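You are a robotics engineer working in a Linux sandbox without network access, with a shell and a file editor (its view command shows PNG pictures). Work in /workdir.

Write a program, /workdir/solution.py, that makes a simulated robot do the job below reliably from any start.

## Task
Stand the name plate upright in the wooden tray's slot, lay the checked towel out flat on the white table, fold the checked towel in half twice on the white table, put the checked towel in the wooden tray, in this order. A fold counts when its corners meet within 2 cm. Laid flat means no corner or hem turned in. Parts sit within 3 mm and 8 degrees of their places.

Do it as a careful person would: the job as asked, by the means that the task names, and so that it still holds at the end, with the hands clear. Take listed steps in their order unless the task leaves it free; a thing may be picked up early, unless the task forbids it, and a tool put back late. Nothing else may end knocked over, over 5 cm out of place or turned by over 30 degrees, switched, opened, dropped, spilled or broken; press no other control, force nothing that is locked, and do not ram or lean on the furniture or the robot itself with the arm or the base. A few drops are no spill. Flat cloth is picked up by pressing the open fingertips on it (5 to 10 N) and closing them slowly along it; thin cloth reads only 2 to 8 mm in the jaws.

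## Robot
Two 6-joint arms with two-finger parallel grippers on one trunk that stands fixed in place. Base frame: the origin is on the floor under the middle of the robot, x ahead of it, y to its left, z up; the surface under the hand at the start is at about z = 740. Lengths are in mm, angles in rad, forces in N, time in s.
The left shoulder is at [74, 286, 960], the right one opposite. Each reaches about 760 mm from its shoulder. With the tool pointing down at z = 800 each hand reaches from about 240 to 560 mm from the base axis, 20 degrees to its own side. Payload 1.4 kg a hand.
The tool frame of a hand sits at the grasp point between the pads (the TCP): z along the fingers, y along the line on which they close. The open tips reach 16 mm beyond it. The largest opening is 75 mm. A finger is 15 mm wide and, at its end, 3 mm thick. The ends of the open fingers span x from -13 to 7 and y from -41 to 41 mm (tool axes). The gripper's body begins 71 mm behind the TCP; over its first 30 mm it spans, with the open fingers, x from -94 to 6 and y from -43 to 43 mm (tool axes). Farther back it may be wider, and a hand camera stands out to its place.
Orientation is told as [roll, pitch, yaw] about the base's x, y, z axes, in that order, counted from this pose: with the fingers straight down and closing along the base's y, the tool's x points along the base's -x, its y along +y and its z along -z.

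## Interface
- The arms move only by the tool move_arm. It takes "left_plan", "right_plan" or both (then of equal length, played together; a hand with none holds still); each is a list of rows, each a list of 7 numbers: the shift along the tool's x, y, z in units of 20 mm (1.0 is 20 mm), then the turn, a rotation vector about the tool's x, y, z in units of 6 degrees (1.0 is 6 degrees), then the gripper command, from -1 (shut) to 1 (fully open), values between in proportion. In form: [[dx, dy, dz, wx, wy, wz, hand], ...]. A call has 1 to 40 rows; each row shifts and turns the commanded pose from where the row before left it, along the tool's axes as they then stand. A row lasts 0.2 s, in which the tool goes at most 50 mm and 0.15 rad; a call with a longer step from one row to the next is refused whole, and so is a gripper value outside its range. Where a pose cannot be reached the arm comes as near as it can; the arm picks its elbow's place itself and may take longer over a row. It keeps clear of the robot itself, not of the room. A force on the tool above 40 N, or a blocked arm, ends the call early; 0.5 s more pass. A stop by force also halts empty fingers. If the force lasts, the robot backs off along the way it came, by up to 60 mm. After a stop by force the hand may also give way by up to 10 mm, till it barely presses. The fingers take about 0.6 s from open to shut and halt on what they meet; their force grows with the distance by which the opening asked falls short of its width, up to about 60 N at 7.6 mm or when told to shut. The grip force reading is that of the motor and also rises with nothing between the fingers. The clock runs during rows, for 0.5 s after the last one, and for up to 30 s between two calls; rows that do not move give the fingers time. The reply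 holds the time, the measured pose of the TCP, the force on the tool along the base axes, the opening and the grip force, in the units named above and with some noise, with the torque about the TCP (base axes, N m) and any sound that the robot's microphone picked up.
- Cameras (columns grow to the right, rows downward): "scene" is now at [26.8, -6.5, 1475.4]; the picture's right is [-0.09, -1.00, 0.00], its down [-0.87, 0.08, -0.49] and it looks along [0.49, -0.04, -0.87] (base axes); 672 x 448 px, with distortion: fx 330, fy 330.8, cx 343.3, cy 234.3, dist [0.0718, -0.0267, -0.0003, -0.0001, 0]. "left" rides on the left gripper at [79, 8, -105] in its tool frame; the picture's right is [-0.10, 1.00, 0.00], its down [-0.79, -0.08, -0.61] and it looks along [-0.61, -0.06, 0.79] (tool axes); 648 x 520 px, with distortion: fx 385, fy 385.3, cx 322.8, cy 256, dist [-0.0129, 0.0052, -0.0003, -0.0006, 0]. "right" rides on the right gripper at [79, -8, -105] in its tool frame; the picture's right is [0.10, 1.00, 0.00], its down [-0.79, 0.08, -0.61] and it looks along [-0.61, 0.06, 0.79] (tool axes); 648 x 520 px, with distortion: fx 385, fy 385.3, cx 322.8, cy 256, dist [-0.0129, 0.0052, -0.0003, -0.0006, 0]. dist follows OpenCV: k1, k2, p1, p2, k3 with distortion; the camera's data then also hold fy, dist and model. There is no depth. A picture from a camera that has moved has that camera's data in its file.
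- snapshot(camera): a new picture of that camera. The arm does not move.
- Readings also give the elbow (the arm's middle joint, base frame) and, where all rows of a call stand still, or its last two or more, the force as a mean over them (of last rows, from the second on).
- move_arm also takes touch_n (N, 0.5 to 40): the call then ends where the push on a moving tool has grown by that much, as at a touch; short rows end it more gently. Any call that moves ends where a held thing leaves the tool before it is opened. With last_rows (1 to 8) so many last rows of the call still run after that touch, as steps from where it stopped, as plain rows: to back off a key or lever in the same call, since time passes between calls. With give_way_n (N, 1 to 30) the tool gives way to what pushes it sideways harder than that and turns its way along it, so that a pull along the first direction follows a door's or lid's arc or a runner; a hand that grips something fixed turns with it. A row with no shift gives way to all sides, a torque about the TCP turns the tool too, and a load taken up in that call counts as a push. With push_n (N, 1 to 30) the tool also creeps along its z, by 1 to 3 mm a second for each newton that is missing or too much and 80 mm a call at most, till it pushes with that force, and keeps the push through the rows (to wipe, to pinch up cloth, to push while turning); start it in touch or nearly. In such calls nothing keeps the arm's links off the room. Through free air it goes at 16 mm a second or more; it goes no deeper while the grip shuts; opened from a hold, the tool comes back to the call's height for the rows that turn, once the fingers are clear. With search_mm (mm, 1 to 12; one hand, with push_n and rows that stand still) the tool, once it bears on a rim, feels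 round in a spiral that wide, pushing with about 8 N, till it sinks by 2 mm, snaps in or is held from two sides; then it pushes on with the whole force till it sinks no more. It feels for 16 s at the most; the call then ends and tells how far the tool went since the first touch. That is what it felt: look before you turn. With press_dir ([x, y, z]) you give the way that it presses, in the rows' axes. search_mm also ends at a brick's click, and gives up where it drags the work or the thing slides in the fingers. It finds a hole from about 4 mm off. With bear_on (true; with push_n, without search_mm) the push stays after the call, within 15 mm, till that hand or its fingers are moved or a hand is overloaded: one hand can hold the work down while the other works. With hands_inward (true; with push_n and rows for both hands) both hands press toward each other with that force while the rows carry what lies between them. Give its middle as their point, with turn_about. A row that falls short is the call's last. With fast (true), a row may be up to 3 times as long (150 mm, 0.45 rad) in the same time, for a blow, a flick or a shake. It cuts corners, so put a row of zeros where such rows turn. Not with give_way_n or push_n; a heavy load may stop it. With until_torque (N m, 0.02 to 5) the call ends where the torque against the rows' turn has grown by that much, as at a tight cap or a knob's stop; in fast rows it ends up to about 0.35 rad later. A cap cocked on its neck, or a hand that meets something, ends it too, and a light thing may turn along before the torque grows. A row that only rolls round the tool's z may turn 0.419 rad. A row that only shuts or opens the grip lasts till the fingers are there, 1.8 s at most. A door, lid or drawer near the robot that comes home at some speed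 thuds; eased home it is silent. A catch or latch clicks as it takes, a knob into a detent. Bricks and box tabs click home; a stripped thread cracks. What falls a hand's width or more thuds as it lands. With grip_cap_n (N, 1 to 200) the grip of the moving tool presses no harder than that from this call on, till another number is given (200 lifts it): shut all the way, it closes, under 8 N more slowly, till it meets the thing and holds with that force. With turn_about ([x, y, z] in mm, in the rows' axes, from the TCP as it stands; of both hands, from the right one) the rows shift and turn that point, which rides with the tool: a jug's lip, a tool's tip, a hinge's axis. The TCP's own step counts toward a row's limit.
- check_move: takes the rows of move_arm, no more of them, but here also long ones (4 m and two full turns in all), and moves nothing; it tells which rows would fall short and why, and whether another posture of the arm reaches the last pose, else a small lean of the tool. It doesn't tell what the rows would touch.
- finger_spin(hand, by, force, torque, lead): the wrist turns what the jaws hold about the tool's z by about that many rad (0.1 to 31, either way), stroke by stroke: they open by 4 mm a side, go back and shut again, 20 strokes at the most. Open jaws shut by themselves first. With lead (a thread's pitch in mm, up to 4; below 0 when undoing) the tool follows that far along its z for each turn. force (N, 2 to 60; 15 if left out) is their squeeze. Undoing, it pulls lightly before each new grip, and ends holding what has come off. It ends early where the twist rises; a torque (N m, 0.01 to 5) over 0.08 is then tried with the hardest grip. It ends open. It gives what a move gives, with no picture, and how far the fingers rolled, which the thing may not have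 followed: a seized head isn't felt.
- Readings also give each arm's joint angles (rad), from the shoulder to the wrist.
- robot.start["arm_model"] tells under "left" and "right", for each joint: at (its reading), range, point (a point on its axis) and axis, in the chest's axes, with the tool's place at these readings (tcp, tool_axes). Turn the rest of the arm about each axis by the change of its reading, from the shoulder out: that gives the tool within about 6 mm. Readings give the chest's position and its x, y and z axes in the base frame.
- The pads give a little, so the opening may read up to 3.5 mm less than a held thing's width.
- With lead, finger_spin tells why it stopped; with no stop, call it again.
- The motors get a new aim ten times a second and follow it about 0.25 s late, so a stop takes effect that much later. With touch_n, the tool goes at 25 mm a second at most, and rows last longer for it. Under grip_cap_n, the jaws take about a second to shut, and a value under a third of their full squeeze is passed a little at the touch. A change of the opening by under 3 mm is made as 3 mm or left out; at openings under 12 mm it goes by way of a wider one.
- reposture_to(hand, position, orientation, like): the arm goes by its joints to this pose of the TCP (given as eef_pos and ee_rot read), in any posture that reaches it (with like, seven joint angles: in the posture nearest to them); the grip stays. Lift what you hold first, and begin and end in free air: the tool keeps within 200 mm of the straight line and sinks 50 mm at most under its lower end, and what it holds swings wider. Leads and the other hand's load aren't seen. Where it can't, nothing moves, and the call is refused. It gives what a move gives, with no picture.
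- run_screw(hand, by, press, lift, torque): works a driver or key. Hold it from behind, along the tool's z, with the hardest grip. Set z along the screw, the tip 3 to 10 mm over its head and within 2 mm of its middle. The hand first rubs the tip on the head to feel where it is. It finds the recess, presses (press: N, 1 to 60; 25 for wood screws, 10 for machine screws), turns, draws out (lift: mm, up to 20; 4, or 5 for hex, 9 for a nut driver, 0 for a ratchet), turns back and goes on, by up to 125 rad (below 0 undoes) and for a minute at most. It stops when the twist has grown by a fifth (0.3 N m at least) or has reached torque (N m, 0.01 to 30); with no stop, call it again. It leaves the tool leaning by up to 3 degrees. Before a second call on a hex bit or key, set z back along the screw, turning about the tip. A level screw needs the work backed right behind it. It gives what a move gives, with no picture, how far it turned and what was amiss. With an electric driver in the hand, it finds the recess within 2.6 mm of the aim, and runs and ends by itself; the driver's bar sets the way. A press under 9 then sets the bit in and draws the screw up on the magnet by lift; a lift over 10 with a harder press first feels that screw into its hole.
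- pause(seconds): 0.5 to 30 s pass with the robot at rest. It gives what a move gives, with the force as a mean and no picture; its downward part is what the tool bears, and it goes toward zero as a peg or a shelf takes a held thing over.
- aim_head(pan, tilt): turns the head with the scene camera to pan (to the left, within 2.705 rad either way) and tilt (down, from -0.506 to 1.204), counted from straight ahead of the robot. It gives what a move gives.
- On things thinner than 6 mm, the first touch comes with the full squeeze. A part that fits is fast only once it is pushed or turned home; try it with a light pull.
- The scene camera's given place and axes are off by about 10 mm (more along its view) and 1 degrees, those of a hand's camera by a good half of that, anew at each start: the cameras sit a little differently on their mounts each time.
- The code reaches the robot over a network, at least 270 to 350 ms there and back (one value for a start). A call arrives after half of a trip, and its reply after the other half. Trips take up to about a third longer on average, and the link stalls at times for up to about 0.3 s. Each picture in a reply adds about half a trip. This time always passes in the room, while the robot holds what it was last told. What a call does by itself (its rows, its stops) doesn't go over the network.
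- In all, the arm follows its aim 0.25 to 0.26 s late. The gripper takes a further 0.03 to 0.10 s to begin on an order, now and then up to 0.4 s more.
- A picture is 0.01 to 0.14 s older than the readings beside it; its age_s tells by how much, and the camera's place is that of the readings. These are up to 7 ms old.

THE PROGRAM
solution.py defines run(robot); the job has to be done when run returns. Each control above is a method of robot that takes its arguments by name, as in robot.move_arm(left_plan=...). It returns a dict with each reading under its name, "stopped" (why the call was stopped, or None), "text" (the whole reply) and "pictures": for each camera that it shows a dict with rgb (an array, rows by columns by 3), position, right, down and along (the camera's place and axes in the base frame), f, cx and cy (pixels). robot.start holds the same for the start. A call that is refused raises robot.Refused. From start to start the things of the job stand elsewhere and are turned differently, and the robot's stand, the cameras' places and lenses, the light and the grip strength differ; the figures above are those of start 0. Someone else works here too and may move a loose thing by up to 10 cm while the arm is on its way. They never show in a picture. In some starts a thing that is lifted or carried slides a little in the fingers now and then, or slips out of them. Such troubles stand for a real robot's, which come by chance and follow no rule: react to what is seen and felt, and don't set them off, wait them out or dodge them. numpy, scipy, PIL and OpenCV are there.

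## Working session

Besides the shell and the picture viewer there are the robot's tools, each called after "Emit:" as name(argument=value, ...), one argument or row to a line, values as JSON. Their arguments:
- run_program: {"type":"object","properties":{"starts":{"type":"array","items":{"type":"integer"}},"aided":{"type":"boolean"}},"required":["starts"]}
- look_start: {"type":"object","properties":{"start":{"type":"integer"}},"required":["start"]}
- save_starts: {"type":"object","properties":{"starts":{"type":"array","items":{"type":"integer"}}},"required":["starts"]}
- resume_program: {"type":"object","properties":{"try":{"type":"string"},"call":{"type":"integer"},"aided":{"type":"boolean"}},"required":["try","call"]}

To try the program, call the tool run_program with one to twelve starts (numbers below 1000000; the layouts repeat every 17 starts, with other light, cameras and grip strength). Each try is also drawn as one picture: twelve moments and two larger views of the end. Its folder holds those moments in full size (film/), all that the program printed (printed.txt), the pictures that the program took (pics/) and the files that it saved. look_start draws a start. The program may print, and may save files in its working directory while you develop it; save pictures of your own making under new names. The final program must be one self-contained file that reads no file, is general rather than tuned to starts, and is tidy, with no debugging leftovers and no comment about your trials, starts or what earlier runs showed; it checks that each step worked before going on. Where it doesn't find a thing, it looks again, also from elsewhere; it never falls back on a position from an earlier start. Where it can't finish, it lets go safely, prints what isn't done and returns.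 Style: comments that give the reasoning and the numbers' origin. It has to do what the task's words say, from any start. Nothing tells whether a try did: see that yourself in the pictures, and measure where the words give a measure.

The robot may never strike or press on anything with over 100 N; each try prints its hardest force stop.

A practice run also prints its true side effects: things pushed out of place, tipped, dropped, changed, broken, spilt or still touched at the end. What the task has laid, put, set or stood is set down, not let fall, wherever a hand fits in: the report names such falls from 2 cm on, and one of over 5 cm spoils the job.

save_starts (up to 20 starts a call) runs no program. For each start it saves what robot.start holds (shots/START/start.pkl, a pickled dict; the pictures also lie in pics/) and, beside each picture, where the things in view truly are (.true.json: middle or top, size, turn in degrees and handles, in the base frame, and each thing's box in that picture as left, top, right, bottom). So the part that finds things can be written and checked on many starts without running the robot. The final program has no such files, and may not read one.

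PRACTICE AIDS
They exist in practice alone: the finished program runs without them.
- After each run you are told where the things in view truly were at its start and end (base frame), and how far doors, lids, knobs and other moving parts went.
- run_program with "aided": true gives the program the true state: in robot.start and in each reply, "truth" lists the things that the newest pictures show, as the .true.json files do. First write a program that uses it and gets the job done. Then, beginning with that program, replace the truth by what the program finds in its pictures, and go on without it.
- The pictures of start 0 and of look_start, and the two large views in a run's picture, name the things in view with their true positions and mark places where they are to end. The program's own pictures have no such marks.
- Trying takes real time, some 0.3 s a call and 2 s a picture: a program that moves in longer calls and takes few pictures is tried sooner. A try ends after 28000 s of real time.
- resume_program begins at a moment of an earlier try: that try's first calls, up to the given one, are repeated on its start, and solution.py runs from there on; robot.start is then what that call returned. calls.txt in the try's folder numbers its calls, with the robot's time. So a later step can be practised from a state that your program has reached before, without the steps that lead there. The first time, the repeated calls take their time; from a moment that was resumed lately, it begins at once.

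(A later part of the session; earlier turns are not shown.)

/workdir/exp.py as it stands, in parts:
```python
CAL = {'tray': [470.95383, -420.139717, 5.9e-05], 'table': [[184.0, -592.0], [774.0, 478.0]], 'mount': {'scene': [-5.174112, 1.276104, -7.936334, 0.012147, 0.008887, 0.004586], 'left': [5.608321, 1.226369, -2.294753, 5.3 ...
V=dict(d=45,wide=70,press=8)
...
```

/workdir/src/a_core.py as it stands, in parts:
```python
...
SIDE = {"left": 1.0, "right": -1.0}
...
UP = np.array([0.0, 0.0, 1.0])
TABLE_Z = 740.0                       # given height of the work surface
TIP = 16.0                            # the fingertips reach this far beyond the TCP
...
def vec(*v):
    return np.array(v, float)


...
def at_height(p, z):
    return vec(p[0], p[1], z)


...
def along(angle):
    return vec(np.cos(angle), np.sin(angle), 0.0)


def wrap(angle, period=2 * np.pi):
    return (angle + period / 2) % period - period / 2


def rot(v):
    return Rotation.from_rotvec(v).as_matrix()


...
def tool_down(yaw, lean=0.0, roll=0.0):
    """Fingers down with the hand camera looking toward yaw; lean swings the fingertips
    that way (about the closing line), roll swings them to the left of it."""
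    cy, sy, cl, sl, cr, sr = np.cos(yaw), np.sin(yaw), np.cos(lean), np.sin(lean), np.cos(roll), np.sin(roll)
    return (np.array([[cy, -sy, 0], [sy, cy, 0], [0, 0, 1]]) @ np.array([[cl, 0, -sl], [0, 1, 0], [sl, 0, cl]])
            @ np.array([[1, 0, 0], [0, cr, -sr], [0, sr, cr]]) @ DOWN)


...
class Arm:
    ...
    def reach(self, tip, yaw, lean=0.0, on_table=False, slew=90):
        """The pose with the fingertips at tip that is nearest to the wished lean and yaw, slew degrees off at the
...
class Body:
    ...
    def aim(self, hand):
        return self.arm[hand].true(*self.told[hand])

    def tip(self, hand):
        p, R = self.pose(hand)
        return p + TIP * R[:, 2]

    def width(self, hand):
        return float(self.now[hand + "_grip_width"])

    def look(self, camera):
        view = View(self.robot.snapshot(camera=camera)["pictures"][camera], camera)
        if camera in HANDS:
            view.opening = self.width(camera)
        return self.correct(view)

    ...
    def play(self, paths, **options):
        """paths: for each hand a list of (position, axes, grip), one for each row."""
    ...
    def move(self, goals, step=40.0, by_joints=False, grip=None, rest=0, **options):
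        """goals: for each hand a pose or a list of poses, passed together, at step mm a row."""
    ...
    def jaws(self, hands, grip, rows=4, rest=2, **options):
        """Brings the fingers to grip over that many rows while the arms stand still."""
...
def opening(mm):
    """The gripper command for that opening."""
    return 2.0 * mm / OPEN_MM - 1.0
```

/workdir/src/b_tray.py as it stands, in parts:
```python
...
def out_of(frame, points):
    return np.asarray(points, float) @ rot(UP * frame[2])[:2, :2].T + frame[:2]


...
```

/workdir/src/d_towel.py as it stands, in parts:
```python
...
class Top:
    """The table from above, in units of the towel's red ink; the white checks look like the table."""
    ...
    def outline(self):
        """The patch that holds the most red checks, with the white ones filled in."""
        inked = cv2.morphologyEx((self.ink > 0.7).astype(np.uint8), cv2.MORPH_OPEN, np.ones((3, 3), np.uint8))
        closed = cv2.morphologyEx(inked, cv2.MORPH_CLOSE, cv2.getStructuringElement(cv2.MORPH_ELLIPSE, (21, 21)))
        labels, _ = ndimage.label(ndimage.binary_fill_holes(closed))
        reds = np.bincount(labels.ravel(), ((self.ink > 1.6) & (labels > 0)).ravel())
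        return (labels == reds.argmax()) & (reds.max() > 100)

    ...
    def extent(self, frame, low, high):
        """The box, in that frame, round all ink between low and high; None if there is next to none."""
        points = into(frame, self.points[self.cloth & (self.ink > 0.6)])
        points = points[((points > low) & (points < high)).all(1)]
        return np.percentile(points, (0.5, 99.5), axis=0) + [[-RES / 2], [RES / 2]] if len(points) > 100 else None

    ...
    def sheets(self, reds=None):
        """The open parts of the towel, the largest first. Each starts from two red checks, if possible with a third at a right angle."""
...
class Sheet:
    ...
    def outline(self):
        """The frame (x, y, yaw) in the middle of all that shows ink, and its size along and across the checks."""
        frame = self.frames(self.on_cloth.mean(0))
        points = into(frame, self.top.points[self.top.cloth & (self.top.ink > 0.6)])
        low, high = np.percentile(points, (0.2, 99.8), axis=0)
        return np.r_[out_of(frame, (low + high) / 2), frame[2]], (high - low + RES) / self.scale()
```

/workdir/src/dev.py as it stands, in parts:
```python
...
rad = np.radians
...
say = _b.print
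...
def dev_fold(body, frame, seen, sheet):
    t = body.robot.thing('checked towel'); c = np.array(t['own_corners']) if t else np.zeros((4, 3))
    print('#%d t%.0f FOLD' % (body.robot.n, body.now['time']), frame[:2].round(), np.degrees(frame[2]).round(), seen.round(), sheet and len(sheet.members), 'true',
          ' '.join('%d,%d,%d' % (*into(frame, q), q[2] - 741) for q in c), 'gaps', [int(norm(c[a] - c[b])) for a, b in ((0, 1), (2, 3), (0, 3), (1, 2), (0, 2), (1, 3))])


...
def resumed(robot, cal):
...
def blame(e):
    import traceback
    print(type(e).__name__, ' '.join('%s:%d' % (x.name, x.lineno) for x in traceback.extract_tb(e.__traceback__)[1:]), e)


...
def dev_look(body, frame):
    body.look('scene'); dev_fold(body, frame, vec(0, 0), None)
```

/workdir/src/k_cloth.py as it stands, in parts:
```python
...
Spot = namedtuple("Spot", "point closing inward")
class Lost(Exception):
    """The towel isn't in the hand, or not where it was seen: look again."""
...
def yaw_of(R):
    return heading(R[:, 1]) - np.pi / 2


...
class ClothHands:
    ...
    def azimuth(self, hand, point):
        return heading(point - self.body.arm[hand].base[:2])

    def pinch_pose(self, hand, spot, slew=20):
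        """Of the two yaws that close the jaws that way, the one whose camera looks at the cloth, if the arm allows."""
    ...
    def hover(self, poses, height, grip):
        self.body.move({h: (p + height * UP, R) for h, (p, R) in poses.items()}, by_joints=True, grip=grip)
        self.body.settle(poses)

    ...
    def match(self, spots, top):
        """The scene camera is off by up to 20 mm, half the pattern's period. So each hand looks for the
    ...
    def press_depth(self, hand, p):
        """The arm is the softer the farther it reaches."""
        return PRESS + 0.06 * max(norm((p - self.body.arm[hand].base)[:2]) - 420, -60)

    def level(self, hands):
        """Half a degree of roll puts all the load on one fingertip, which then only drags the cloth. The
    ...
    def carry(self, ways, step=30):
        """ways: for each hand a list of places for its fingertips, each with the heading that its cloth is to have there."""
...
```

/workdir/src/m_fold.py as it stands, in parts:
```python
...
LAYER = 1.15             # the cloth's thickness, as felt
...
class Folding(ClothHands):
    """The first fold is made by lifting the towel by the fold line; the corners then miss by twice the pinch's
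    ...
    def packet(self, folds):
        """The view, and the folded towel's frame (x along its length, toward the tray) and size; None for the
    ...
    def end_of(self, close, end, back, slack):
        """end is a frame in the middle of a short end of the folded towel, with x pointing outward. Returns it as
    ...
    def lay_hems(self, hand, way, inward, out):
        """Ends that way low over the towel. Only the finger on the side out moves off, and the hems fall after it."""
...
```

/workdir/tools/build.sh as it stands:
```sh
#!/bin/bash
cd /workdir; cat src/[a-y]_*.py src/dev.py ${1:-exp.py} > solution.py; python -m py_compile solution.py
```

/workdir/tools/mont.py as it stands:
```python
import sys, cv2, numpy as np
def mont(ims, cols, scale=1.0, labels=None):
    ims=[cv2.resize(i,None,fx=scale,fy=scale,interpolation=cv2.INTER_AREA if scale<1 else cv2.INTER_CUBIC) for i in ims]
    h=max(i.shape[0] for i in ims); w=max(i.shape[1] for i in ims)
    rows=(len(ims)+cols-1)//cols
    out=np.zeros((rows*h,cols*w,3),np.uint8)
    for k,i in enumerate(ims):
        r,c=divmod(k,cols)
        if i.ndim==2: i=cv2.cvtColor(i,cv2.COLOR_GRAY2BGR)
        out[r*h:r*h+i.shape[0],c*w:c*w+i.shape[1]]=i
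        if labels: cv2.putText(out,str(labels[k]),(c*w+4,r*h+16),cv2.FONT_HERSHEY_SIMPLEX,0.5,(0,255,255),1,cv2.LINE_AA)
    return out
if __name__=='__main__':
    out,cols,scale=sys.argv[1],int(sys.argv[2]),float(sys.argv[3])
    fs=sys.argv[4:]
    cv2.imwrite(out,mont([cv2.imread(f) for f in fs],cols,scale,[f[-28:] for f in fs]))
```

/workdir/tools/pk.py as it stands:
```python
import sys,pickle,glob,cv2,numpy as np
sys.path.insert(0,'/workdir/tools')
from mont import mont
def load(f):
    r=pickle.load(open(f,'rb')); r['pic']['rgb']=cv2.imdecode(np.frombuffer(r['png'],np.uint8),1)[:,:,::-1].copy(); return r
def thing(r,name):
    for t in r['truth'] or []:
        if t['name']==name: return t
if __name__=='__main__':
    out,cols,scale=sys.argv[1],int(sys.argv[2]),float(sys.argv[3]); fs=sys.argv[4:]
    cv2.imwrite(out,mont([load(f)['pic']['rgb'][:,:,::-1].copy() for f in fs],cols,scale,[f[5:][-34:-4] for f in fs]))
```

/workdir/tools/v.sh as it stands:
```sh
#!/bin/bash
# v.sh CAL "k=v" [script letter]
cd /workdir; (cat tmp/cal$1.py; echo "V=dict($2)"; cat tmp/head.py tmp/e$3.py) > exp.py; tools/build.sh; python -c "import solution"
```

```bash
cd /workdir && ls runs/079_start5/*.pkl && python tools/pk.py tmp/a.png 3 0.9 runs/079_start5/s0*_right.pkl
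```

```text
runs/079_start5/cal.pkl
runs/079_start5/s002_scene.pkl
runs/079_start5/s004_right.pkl
runs/079_start5/s006_right.pkl
runs/079_start5/s012_right.pkl
```

View /workdir/runs/079_start5/film.png

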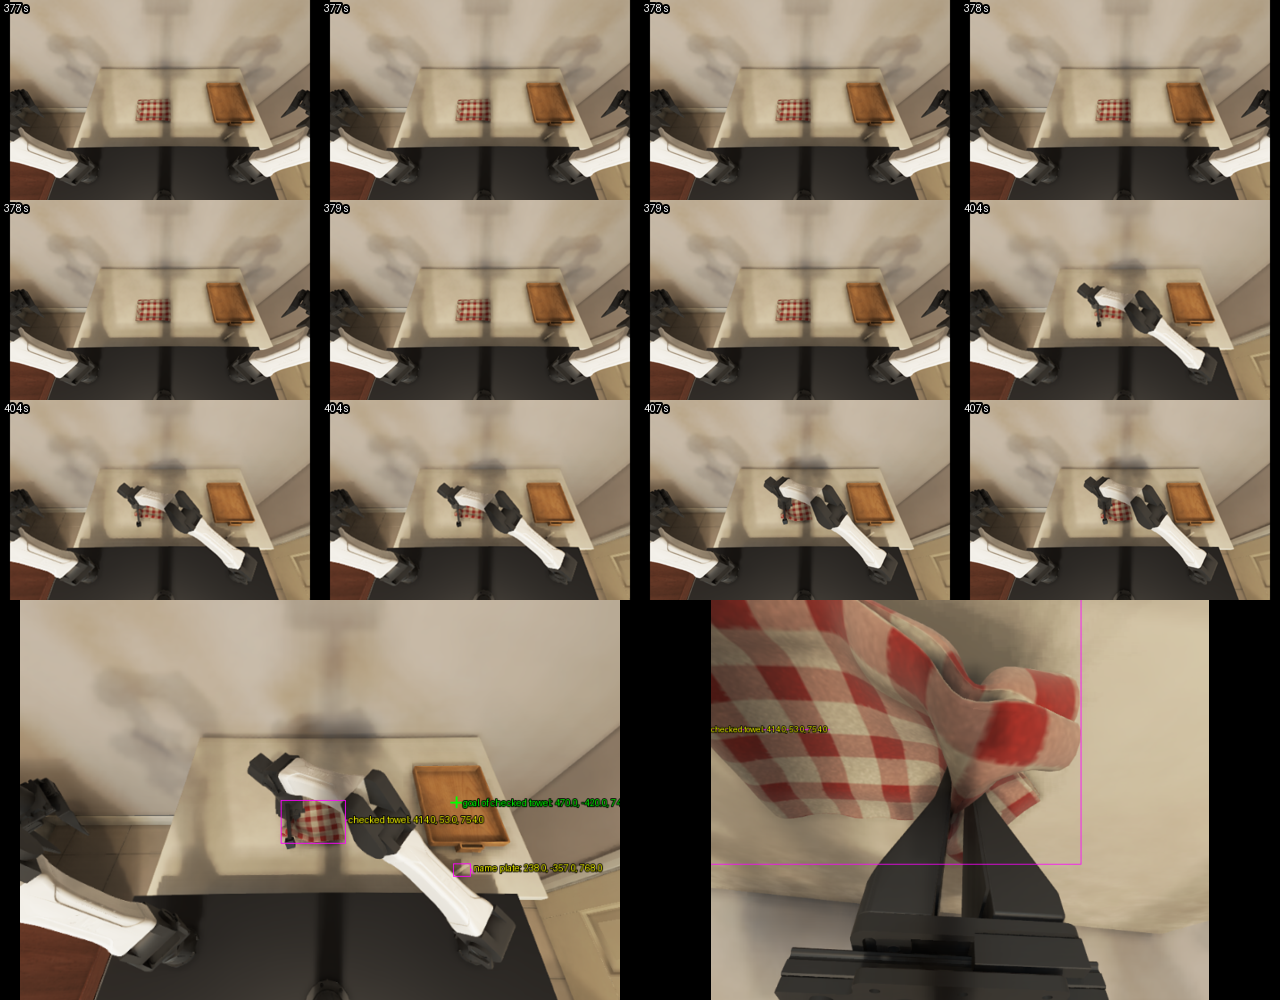

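View /workdir/tmp/a.png

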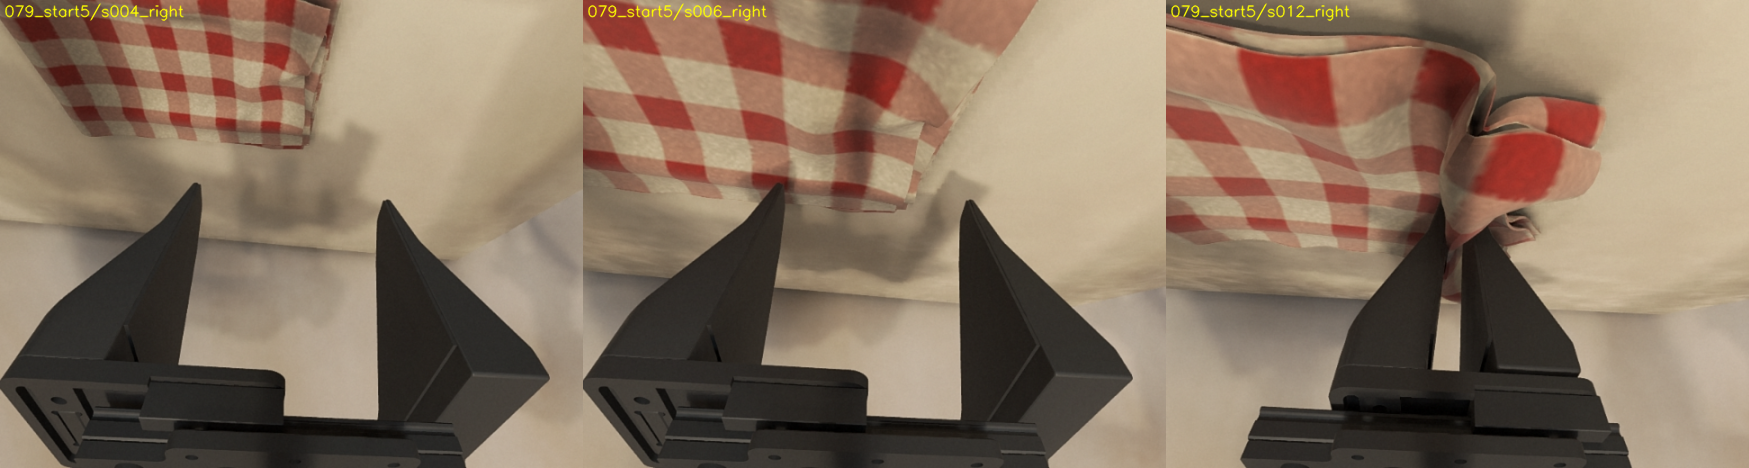

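```bash
cd /workdir
cat >> tmp/head.py <<'E'
def locate(self, hand, top, end):
    spot = Spot(end[:2], end[2], self.azimuth(hand, end[:2]) - SIDE[hand] * 0.3)
    shifts, views = self.match({hand: spot}, top)
    return self.end_of(views[hand], end + np.r_[shifts[hand], 0], 60, 30)
def lgrip(self, hand, end, layers, v=0.0, bite=24.0, gap=11.0, press=0.0, over=25):
    body, thick = self.body, layers * LAYER
    far=-np.sign(np.sin(end[2])); out=along(end[2])
    pin = np.r_[out_of(end, (-bite, far*v)), TABLE_Z + thick]
    p, upright = self.pinch_pose(hand, Spot(pin[:2], end[2], self.azimuth(hand, end[:2]) - SIDE[hand] * 0.3), 10)
    def roll(width): return rot(np.arcsin(thick / (width + 3)) * np.cross(UP, out))
    def pose(inner, R, width): return inner + width / 2 * R[:, 1] * np.sign(R[:, 1] @ out) - TIP * R[:, 2], R
    wide, R = bite + gap, roll(bite + gap) @ upright
    self.hover({hand: pose(pin, R, wide)}, over, opening(wide)); d=self.press_depth(hand, p)+press
    body.move({hand: [pose(pin + height * UP, R, wide) for height in (10, -d)]}, step=9, rest=1)
    self.level([hand])
    p, R = body.aim(hand)
    inner, R = p - pose(np.zeros(3), R, wide)[0], roll(bite) @ roll(wide).T @ R
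    self.holds[hand] = end[2] + np.pi - yaw_of(upright)
    if body.play({hand: [(*pose(inner, R, width), opening(width)) for width in np.r_[wide - 5:0:-5, 0, 0, 0]]}): body.jaws([hand], -1.0, rows=2)
    say('#%d closed'%body.robot.n,hand,v,body.width(hand),body.tip(hand)-pin); body.look(hand)
    return pin,upright
def drop(self,hand,pin,R,out,rise=40):
    b=self.body; p=pin+3*UP-TIP*R[:,2]
    b.play({hand:[(p,R,-1.0)]*2+[(p,R,opening(w)) for w in (10,20,30,30)]}); del self.holds[hand]
    b.move({hand:(p+rise*UP,R)},step=15); b.look(hand)
E
cat > tmp/eG.py <<'E'
def run(robot):
    r,s=resumed(robot,CAL); f=Folding(s); b=s.body; bite=V.get('bite',24); vs=V.get('vs',40)
    try:
        top,frame,size=f.packet(1)
        endr=locate(f,'right',top,np.r_[out_of(frame,(size[0]/2,0)),frame[2]])
        pin,up=lgrip(f,'right',endr,2,vs,bite); drop(f,'right',pin,up,along(endr[2]),100); dev_fold(b,endr,vec(0,0),None)
        b.move({'right':(vec(330,-400,900),up)},by_joints=True)
        hand='left'; frame[2]+=np.pi
        end=locate(f,hand,top,np.r_[out_of(frame,(size[0]/2,0)),frame[2]])
        for v in V.get('pre',(-55,55)):
            pin,up=lgrip(f,hand,end,2,v,bite); drop(f,hand,pin,up,along(end[2])); dev_fold(b,end,vec(0,0),None)
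        pin,up=lgrip(f,hand,end,2,0,bite)
        on=-along(end[2]); inward=end[2]+np.pi
        high=pin+40*on+200*UP
        low=np.r_[(pin+(437-bite-180)*on)[:2],inward]
        f.carry({hand:[(pin+10*on+60*UP,inward)]},step=14); b.look(hand); dev_fold(b,end,vec(0,0),None)
        def arc(end):
            goal = np.r_[out_of(end, (V.get('short',4)-bite, 0)), TABLE_Z + 14]
            return [goal + (high - goal) * (1 - np.sin(a), 1 - np.sin(a), np.cos(a) ** 1.3) for a in np.linspace(0, 1.57, 8)]
        low=np.r_[(pin+(437-bite-V.get('drag',55))*on)[:2],inward]
        f.carry({hand: [(tip, inward) for tip in arc(low)[:4]]}, step=17)
        close = Top(b.look(hand), s.table, s.tray); dev_look(b,low)
        low = f.end_of(close, f.end_of(close, low, 55, 60), 55, 30); dev_fold(b, low, vec(0, 0), None)
        f.lay_hems(hand, arc(low)[4:], low[2], along(low[2])); b.look(hand)
        f.packet(2)
    except Exception as e: blame(e); say('not done', repr(e))
    say(V,''.join(l for l in open('log.txt') if 'offset' not in l and 'level' not in l)[-2500:])
E
tools/v.sh 57_5 "vs=40" G
```

```text
(no output)
```

Emit:
resume_program(
  try="057_start5",
  call=152,
  aided=true,
)

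```text
start 5: the program ran to its end; ended at 426 s after 51 calls; force stops 0; side effects: none; picture: runs/080_start5/film.png
truly, at the start (base frame, mm): name plate middle [238.0, -357.0, 768.0], turned -58.0 degrees; checked towel middle [447.0, 238.0, 759.0], its own corners [[408.0, 245.0, 741.0], [339.0, 164.0, 770.0], [445.0, 144.0, 741.0], [608.0, 287.0, 741.0]], 30% lying open; white table top [480.0, -55.0, 740.0], turned -90.0 degrees; linen tray top [470.0, -420.0, 746.0], turned -90.0 degrees; wooden tray middle [461.0, -420.0, 755.0], turned -90.0 degrees
truly, at the end (base frame, mm): name plate middle [238.0, -357.0, 768.0], turned -58.0 degrees; checked towel middle [426.0, -36.0, 746.0], its own corners [[498.0, -146.0, 742.0], [492.0, -154.0, 741.0], [420.0, 69.0, 760.0], [455.0, -73.0, 752.0]], 28% lying open; white table top [480.0, -55.0, 740.0], turned -90.0 degrees; linen tray top [470.0, -420.0, 746.0], turned -90.0 degrees; wooden tray middle [461.0, -420.0, 755.0], turned -90.0 degrees
#10 closed right 40 6.2 [ 4.7 -4.3  3.2]
#22 closed left -55 6.6 [4.9 5.  1.6]
#30 closed left 55 1.2 [6.3 5.4 0.2]
#38 closed left 0 2.0 [4.8 4.6 0.3]
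{'vs': 40} #2 t340 FOLD [426.   4.] -90.0 [434. 158.] 44 true 217,72,1 216,69,0 -217,63,0 -212,69,2 gaps [3, 8, 430, 434, 435, 429]
   end [ 3.7 -2.7] [-60.7 -72.5   3.7  75.8] -88.9
#14 t359 FOLD [ 427. -217.] -89.0 [0. 0.] None true -3,71,1 1,68,0 -432,68,0 -428,74,2 gaps [5, 7, 425, 434, 429, 430]
   end [-0.5  6.4] [-60.5 -72.1  -0.5  73.6] 91.9
#26 t382 FOLD [414. 215.] 92.0 [0. 0.] None true -414,-63,1 -416,-60,0 18,-70,0 20,-66,3 gaps [3, 5, 435, 435, 433, 437]
#34 t394 FOLD [414. 215.] 92.0 [0. 0.] None true -414,-63,1 -416,-60,0 11,-75,0 13,-74,1 gaps [3, 2, 429, 429, 427, 431]
#41 t405 FOLD [414. 215.] 92.0 [0. 0.] None true -407,-66,0 -409,-61,0 19,-74,0 0,-13,6 gaps [5, 63, 411, 430, 427, 413]
#44 t411 FOLD [ 427. -167.] 272.0 [0. 0.] None true -18,72,1 -10,66,0 -256,-8,16 -158,28,95 gaps [10, 131, 174, 257, 251, 179]
   end [-10.7  -4.7] [-55.6 -34.5 -10.7  73.8] 272.4
   end [-0.  0.] [-54.9 -29.7  -0.   78.5] 272.5
#44 t411 FOLD [ 422. -157.] 272.0 [0. 0.] None true -7,77,1 0,71,0 -245,-1,16 -147,34,95 gaps [10, 131, 174, 257, 251, 179]
   lag [-5.2 -2.7 -6.5]
#51 t425 FOLD [424. -29.] -100.0 [266. 183.] 11 true 102,92,1 111,87,0 -96,-20,19 38,37,11 gaps [10, 146, 85, 235, 229, 89]
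```

```bash
cd /workdir && python tools/pk.py tmp/a.png 5 0.6 $(ls runs/080_start5/s0*.pkl | sed -n '3,18p')
```

```text
(no output)
```

View /workdir/tmp/a.png

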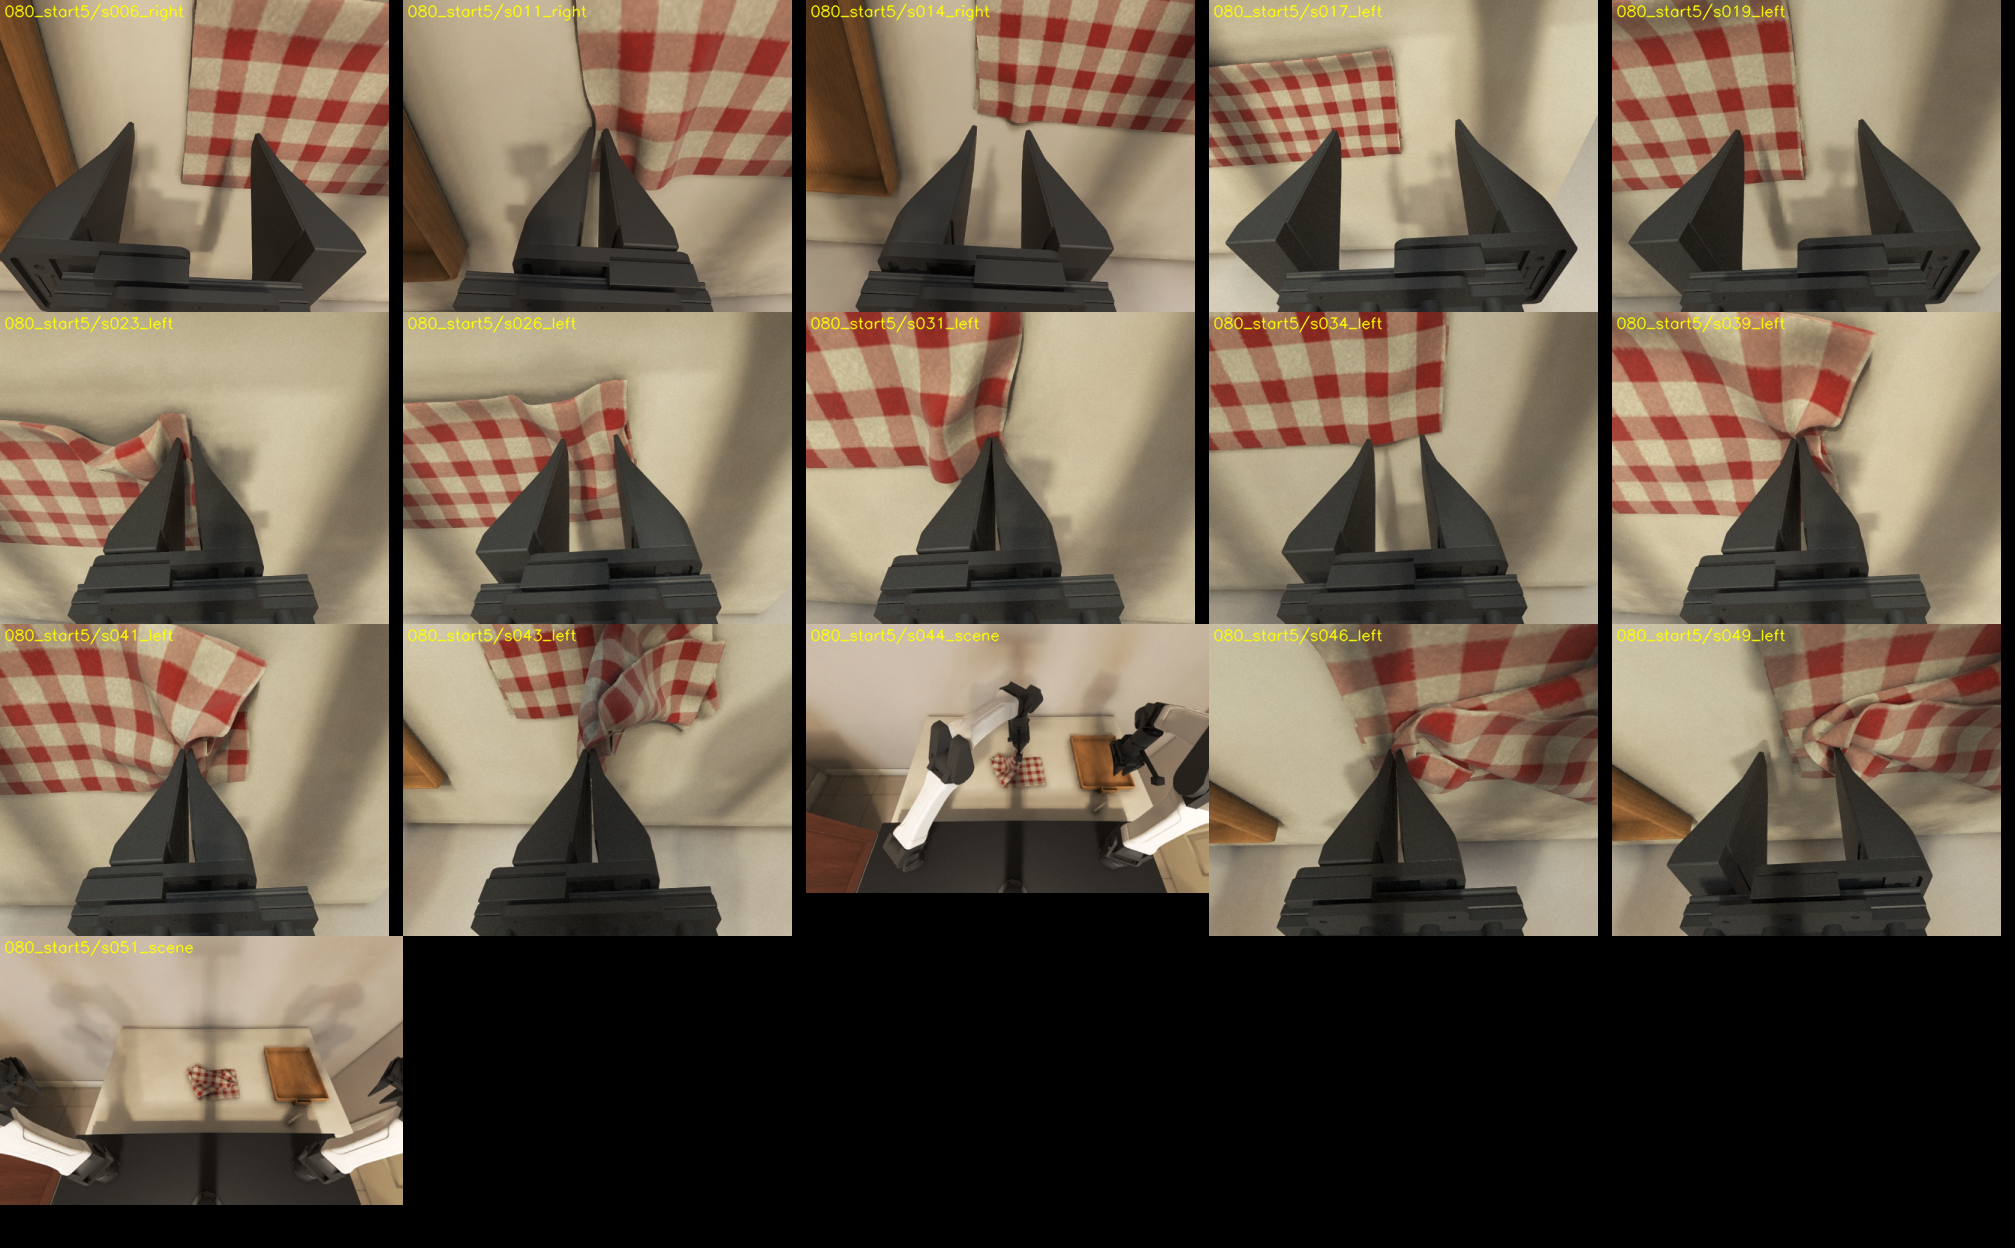

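```bash
cd /workdir
cat >> tmp/head.py <<'E'
def spin(self,hand,frame,goal,yaw0,wide=70,press=-6,thick=4.6,at=(0,0),n=9):
    b=self.body; poses=[]
    for s in np.linspace(0,1,n):
        fr=frame+s*(goal-frame); pose=b.arm[hand].reach(at_height(out_of(fr,at),TABLE_Z+thick),yaw0+s*(goal[2]-frame[2]),0.0,True,0)
        if pose is None: raise Lost('spin %s'%s)
        poses.append(pose)
    say('leans',[int(np.degrees(np.arccos(-R[2,2]))) for p,R in poses])
    self.hover({hand:poses[0]},40,opening(wide))
    p,R=poses[0]; b.move({hand:[(p+10*UP,R),(p-(self.press_depth(hand,p)+press)*UP,R)]},step=9,rest=1)
    self.level([hand]); fix=R.T@b.aim(hand)[1]
    st=b.move({hand:[(p-(self.press_depth(hand,p)+press)*UP,R@fix) for p,R in poses]},step=V.get('sstep',12),rest=1); say('spin',st,b.now[hand+'_moment']); b.look(hand)
    p,R=poses[-1]; b.move({hand:(p+60*UP,R)},step=12)
E
cat > tmp/eT.py <<'E'
def run(robot):
    r,s=resumed(robot,CAL); f=Folding(s); b=s.body; hand='right'; bite=V.get('bite',24); tray=s.tray
    try:
        top,frame,size=f.packet(2); frame[2]=np.pi+wrap(frame[2],np.pi/2)
        goal=vec(tray[0],tray[1]+112+130,1.5*np.pi)
        spin(f,hand,frame,goal,-0.3)
        top,frame,size=f.packet(2); frame[2]=-np.pi/2+wrap(frame[2],np.pi/2)
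    except Exception as e: blame(e); say('not done', repr(e))
    say(V,''.join(l for l in open('log.txt') if 'offset' not in l and 'level' not in l)[-2500:])
E
tools/v.sh 57_5 "" T
```

```text
(no output)
```

Emit:
resume_program(
  try="070_start5",
  call=176,
  aided=true,
)

```text
start 5: the program ran to its end; ended at 402 s after 10 calls; force stops 0; side effects: none; picture: runs/081_start5/film.png
truly, at the start (base frame, mm): name plate middle [238.0, -357.0, 768.0], turned -58.0 degrees; checked towel middle [447.0, 238.0, 759.0], its own corners [[408.0, 245.0, 741.0], [339.0, 164.0, 770.0], [445.0, 144.0, 741.0], [608.0, 287.0, 741.0]], 30% lying open; white table top [480.0, -55.0, 740.0], turned -90.0 degrees; linen tray top [470.0, -420.0, 746.0], turned -90.0 degrees; wooden tray middle [461.0, -420.0, 755.0], turned -90.0 degrees
truly, at the end (base frame, mm): name plate middle [238.0, -357.0, 768.0], turned -58.0 degrees; checked towel middle [464.0, -166.0, 744.0], its own corners [[358.0, -100.0, 744.0], [364.0, -99.0, 746.0], [357.0, -93.0, 741.0], [362.0, -87.0, 741.0]], 27% lying open; white table top [480.0, -55.0, 740.0], turned -90.0 degrees; linen tray top [470.0, -420.0, 746.0], turned -90.0 degrees; wooden tray middle [461.0, -420.0, 755.0], turned -90.0 degrees
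leans [10, 6, 0, 0, 0, 0, 0, 0, 0]
spin False [0.08, 0.23, -0.08]
{} #2 t379 FOLD [421.  60.] -90.0 [211. 158.] 20 true -110,59,3 -103,60,5 -110,66,0 -105,72,0 gaps [7, 7, 14, 10, 7, 13]
#10 t401 FOLD [ 469. -169.] -1.0 [217. 172.] 20 true -112,67,3 -106,69,5 -113,74,0 -108,80,0 gaps [6, 7, 13, 10, 7, 13]
```

```bash
cd /workdir
cat > tmp/eU.py <<'E'
def run(robot):
    r,s=resumed(robot,CAL); f=Folding(s); b=s.body; hand='right'; bite=V.get('bite',24); tray=s.tray; v=V.get('v',0)
    try:
        top=f.look(); frame=top.sheets()[0].outline()[0]; frame[2]=-np.pi/2+wrap(frame[2],np.pi/2)
        end=np.r_[out_of(frame,(78,0)),frame[2]]
        spot=Spot(end[:2],end[2],0.3); shifts,views=f.match({hand:spot},top); end[:2]+=shifts[hand]
        box=views[hand].extent(end,(-50,v-35),(30,v+35)); say('edge',box.ravel()); end[:2]=out_of(end,(box[1,0],0)); dev_fold(b,end,vec(0,0),None)
        pin,up=lgrip(f,hand,end,4,v,bite,press=V.get('press',0)); dev_fold(b,end,vec(0,0),None)
        h=V.get('h',75); roll=V.get('roll',30); x=tray[0]+v
        def P(y,z,ro,x=x): 
            R=tool_down(0,0,rad(ro)); return vec(x,y,z)-TIP*R[:,2],R
        b.move({hand:[P(pin[1],755,0,pin[0]),P(pin[1]-10,740+h*0.7,roll*0.5,pin[0]),P(pin[1]-35,740+h,roll)]},step=12); b.look(hand); dev_fold(b,tray,vec(0,0),None); say('w',b.width(hand))
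        stop=tray[1]-78+bite/2-V.get('more',5)
        b.move({hand:[P(tray[1]+70,740+h,roll)]},step=12); b.look(hand); dev_look(b,tray)
        b.move({hand:[P(tray[1]-10,740+h*0.7,roll),P(stop,770,roll*0.7)]},step=12); b.look(hand); dev_fold(b,tray,vec(0,0),None)
        b.move({hand:[P(stop,752,5)]},step=9,rest=1)
        b.play({hand:[(*P(stop-w/2+3,750,5),opening(w+3)) for w in (0,8,16,24,32,32)]}); del f.holds[hand]
        b.move({hand:(b.aim(hand)[0]+90*UP,b.aim(hand)[1])},step=15); b.look(hand); f.look(); dev_fold(b,tray,vec(0,0),None)
    except Exception as e: blame(e); say('not done', repr(e))
    say(V,''.join(l for l in open('log.txt') if 'offset' not in l and 'level' not in l)[-2500:])
E
tools/v.sh 57_5 "bite=36" U
```

```text
(no output)
```

Emit:
resume_program(
  try="081_start5",
  call=10,
  aided=true,
)

```text
start 5: the program ran to its end; ended at 31 s after 5 calls; force stops 0; side effects: none; picture: runs/082_start5/film.png
truly, at the start (base frame, mm): name plate middle [238.0, -357.0, 768.0], turned -58.0 degrees; checked towel middle [447.0, 238.0, 759.0], its own corners [[408.0, 245.0, 741.0], [339.0, 164.0, 770.0], [445.0, 144.0, 741.0], [608.0, 287.0, 741.0]], 30% lying open; white table top [480.0, -55.0, 740.0], turned -90.0 degrees; linen tray top [470.0, -420.0, 746.0], turned -90.0 degrees; wooden tray middle [461.0, -420.0, 755.0], turned -90.0 degrees
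truly, at the end (base frame, mm): name plate middle [238.0, -357.0, 768.0], turned -58.0 degrees; checked towel middle [447.0, 238.0, 759.0], its own corners [[408.0, 245.0, 741.0], [339.0, 164.0, 770.0], [445.0, 144.0, 741.0], [608.0, 287.0, 741.0]], 30% lying open; white table top [480.0, -55.0, 740.0], turned -90.0 degrees; linen tray top [470.0, -420.0, 746.0], turned -90.0 degrees
not done Lost()
{'bite': 36} Lost match:1419
```

```bash
cd /workdir && tail -3 runs/081_start5/calls.txt | cut -c1-150
```

```text
184 397.4 s move_arm
185 401.3 s move_arm
186 401.6 s snapshot
```

Emit:
resume_program(
  try="081_start5",
  call=186,
  aided=true,
)

```text
start 5: the program ran to its end; ended at 440 s after 26 calls; force stops 0; side effects: none; picture: runs/083_start5/film.png
truly, at the start (base frame, mm): name plate middle [238.0, -357.0, 768.0], turned -58.0 degrees; checked towel middle [447.0, 238.0, 759.0], its own corners [[408.0, 245.0, 741.0], [339.0, 164.0, 770.0], [445.0, 144.0, 741.0], [608.0, 287.0, 741.0]], 30% lying open; white table top [480.0, -55.0, 740.0], turned -90.0 degrees; linen tray top [470.0, -420.0, 746.0], turned -90.0 degrees; wooden tray middle [461.0, -420.0, 755.0], turned -90.0 degrees
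truly, at the end (base frame, mm): name plate middle [238.0, -357.0, 768.0], turned -58.0 degrees; checked towel middle [458.0, -428.0, 750.0], its own corners [[345.0, -368.0, 752.0], [353.0, -368.0, 754.0], [353.0, -346.0, 747.0], [353.0, -347.0, 749.0]], 26% lying open; white table top [480.0, -55.0, 740.0], turned -90.0 degrees; linen tray top [470.0, -420.0, 746.0], turned -90.0 degrees; wooden tray middle [461.0, -420.0, 755.0], turned -90.0 degrees
edge [-50.3 -35.9   2.1  34.5]
#12 closed right 0 3.9 [ 9.1 -4.2  0.1]
w 3.1
{'bite': 36} #6 t409 FOLD [ 470. -247.] -91.0 [0. 0.] None true -145,-114,3 -147,-108,5 -152,-115,0 -158,-110,0 gaps [6, 7, 13, 10, 7, 13]
#13 t420 FOLD [ 470. -247.] -91.0 [0. 0.] None true -138,-118,3 -139,-111,6 -144,-119,0 -150,-114,0 gaps [7, 7, 13, 11, 6, 12]
#15 t424 FOLD [ 471. -420.] 0.0 [0. 0.] None true -117,247,4 -110,249,6 -119,254,0 -116,260,0 gaps [7, 6, 13, 11, 8, 13]
#18 t427 FOLD [ 471. -420.] 0.0 [0. 0.] None true -120,164,2 -113,165,5 -117,181,0 -115,182,1 gaps [7, 2, 18, 17, 17, 17]
#20 t431 FOLD [ 471. -420.] 0.0 [0. 0.] None true -122,52,11 -114,51,13 -115,74,6 -115,73,8 gaps [8, 2, 22, 24, 23, 22]
#26 t440 FOLD [ 471. -420.] 0.0 [0. 0.] None true -125,52,11 -117,52,13 -117,74,6 -117,73,8 gaps [8, 2, 22, 23, 23, 21]
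```

```bash
cd /workdir && python tools/pk.py tmp/a.png 4 0.7 $(ls runs/083_start5/s0*_right.pkl | sed -n '2,18p') runs/083_start5/s018_scene.pkl
```

```text
(no output)
```

View /workdir/runs/083_start5/film.png

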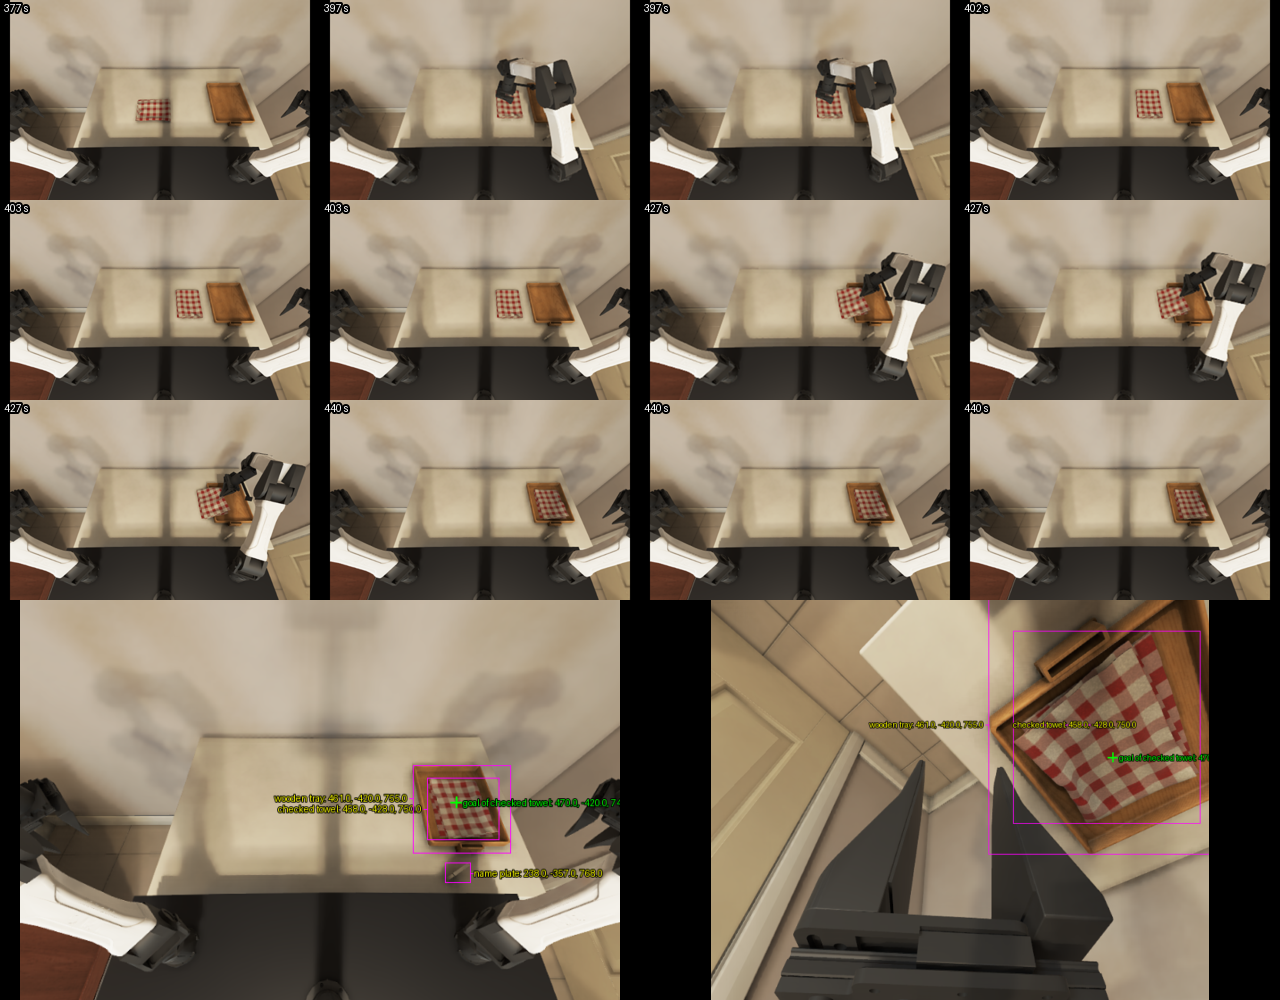

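View /workdir/tmp/a.png

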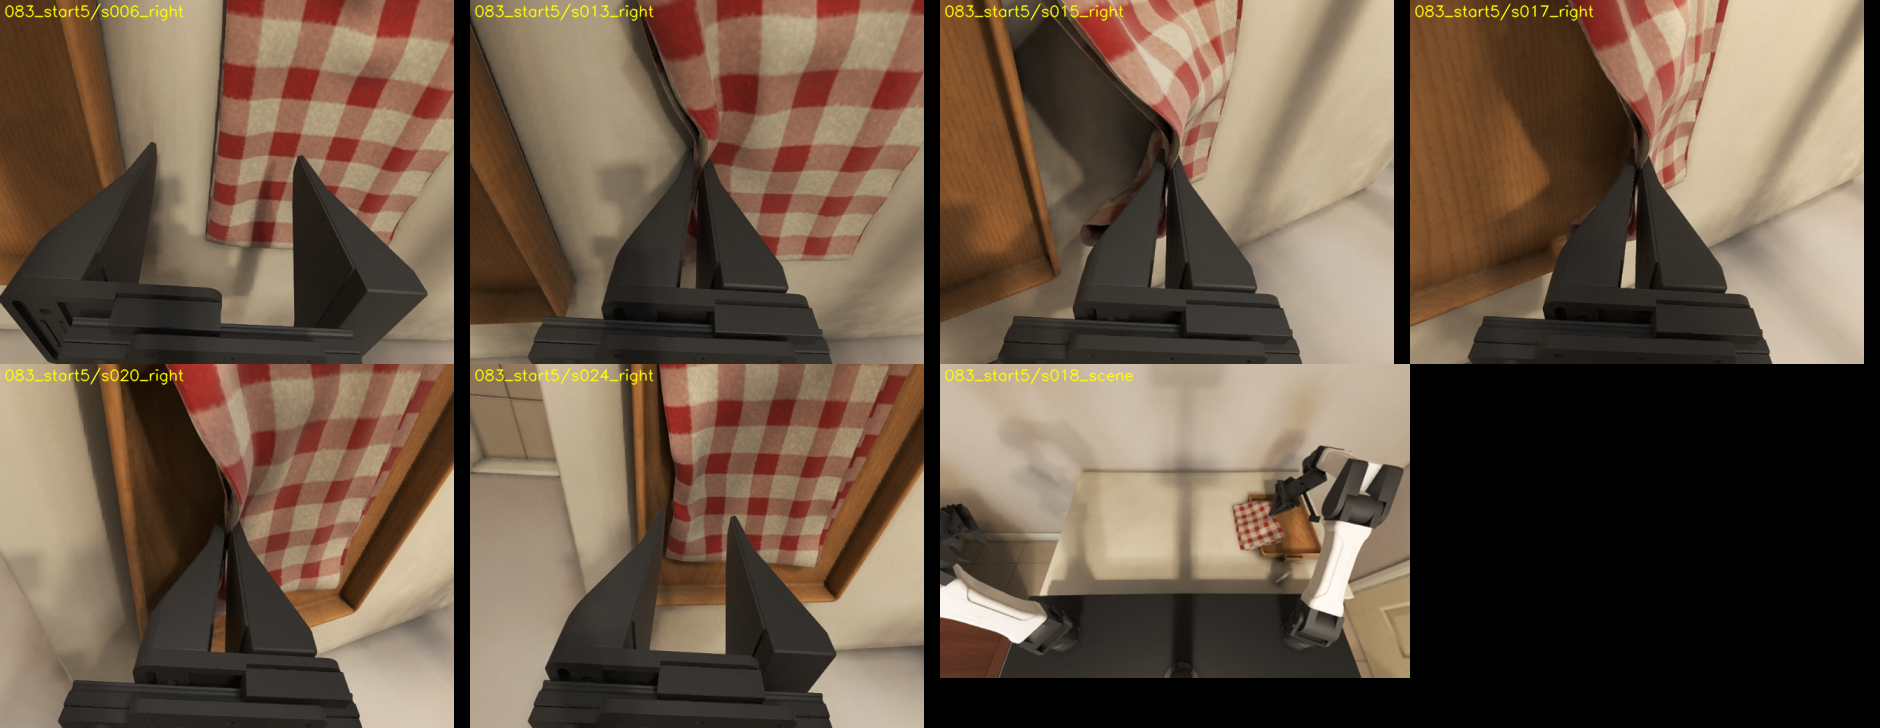

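```bash
cd /workdir
cat > tmp/eV.py <<'E'
def run(robot):
    r,s=resumed(robot,CAL); f=Folding(s); b=s.body
    try:
        top,frame,size=f.packet(1); frame[2]=np.pi/2+wrap(frame[2],np.pi/2)
        goal=vec(505,0,np.pi)
        spin(f,'left',frame,goal,rad(-80),thick=2.3,at=(70,0))
        top,frame,size=f.packet(1)
    except Exception as e: blame(e); say('not done', repr(e))
    say(V,''.join(l for l in open('log.txt') if 'offset' not in l and 'level' not in l)[-2500:])
E
tools/v.sh 57_5 "" V
```

```text
(no output)
```

Emit:
resume_program(
  try="057_start5",
  call=152,
  aided=true,
)

```text
start 5: the program ran to its end; ended at 361 s after 10 calls; force stops 0; side effects: none; picture: runs/084_start5/film.png
truly, at the start (base frame, mm): name plate middle [238.0, -357.0, 768.0], turned -58.0 degrees; checked towel middle [447.0, 238.0, 759.0], its own corners [[408.0, 245.0, 741.0], [339.0, 164.0, 770.0], [445.0, 144.0, 741.0], [608.0, 287.0, 741.0]], 30% lying open; white table top [480.0, -55.0, 740.0], turned -90.0 degrees; linen tray top [470.0, -420.0, 746.0], turned -90.0 degrees; wooden tray middle [461.0, -420.0, 755.0], turned -90.0 degrees
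truly, at the end (base frame, mm): name plate middle [238.0, -357.0, 768.0], turned -58.0 degrees; checked towel middle [431.0, -58.0, 747.0], its own corners [[541.0, -215.0, 742.0], [537.0, -214.0, 741.0], [325.0, 106.0, 741.0], [332.0, 110.0, 742.0]], 40% lying open; white table top [480.0, -55.0, 740.0], turned -90.0 degrees; linen tray top [470.0, -420.0, 746.0], turned -90.0 degrees; wooden tray middle [461.0, -420.0, 755.0], turned -90.0 degrees
leans [0, 0, 0, 0, 0, 0, 0, 0, 0]
spin False [-0.01, 0.03, -0.05]
{} #2 t340 FOLD [426.   4.] -90.0 [434. 158.] 44 true 217,72,1 216,69,0 -217,63,0 -212,69,2 gaps [3, 8, 430, 434, 435, 429]
  settle l 10 0.7
#10 t360 FOLD [427. -71.] -19.0 [306. 291.] 21 true 154,-99,1 150,-99,0 -154,133,0 -149,139,1 gaps [4, 8, 386, 383, 386, 383]
```

```bash
cd /workdir && python tools/pk.py tmp/a.png 2 1.0 $(ls runs/084_start5/s0*.pkl | sed -n '2,18p')
```

```text
(no output)
```

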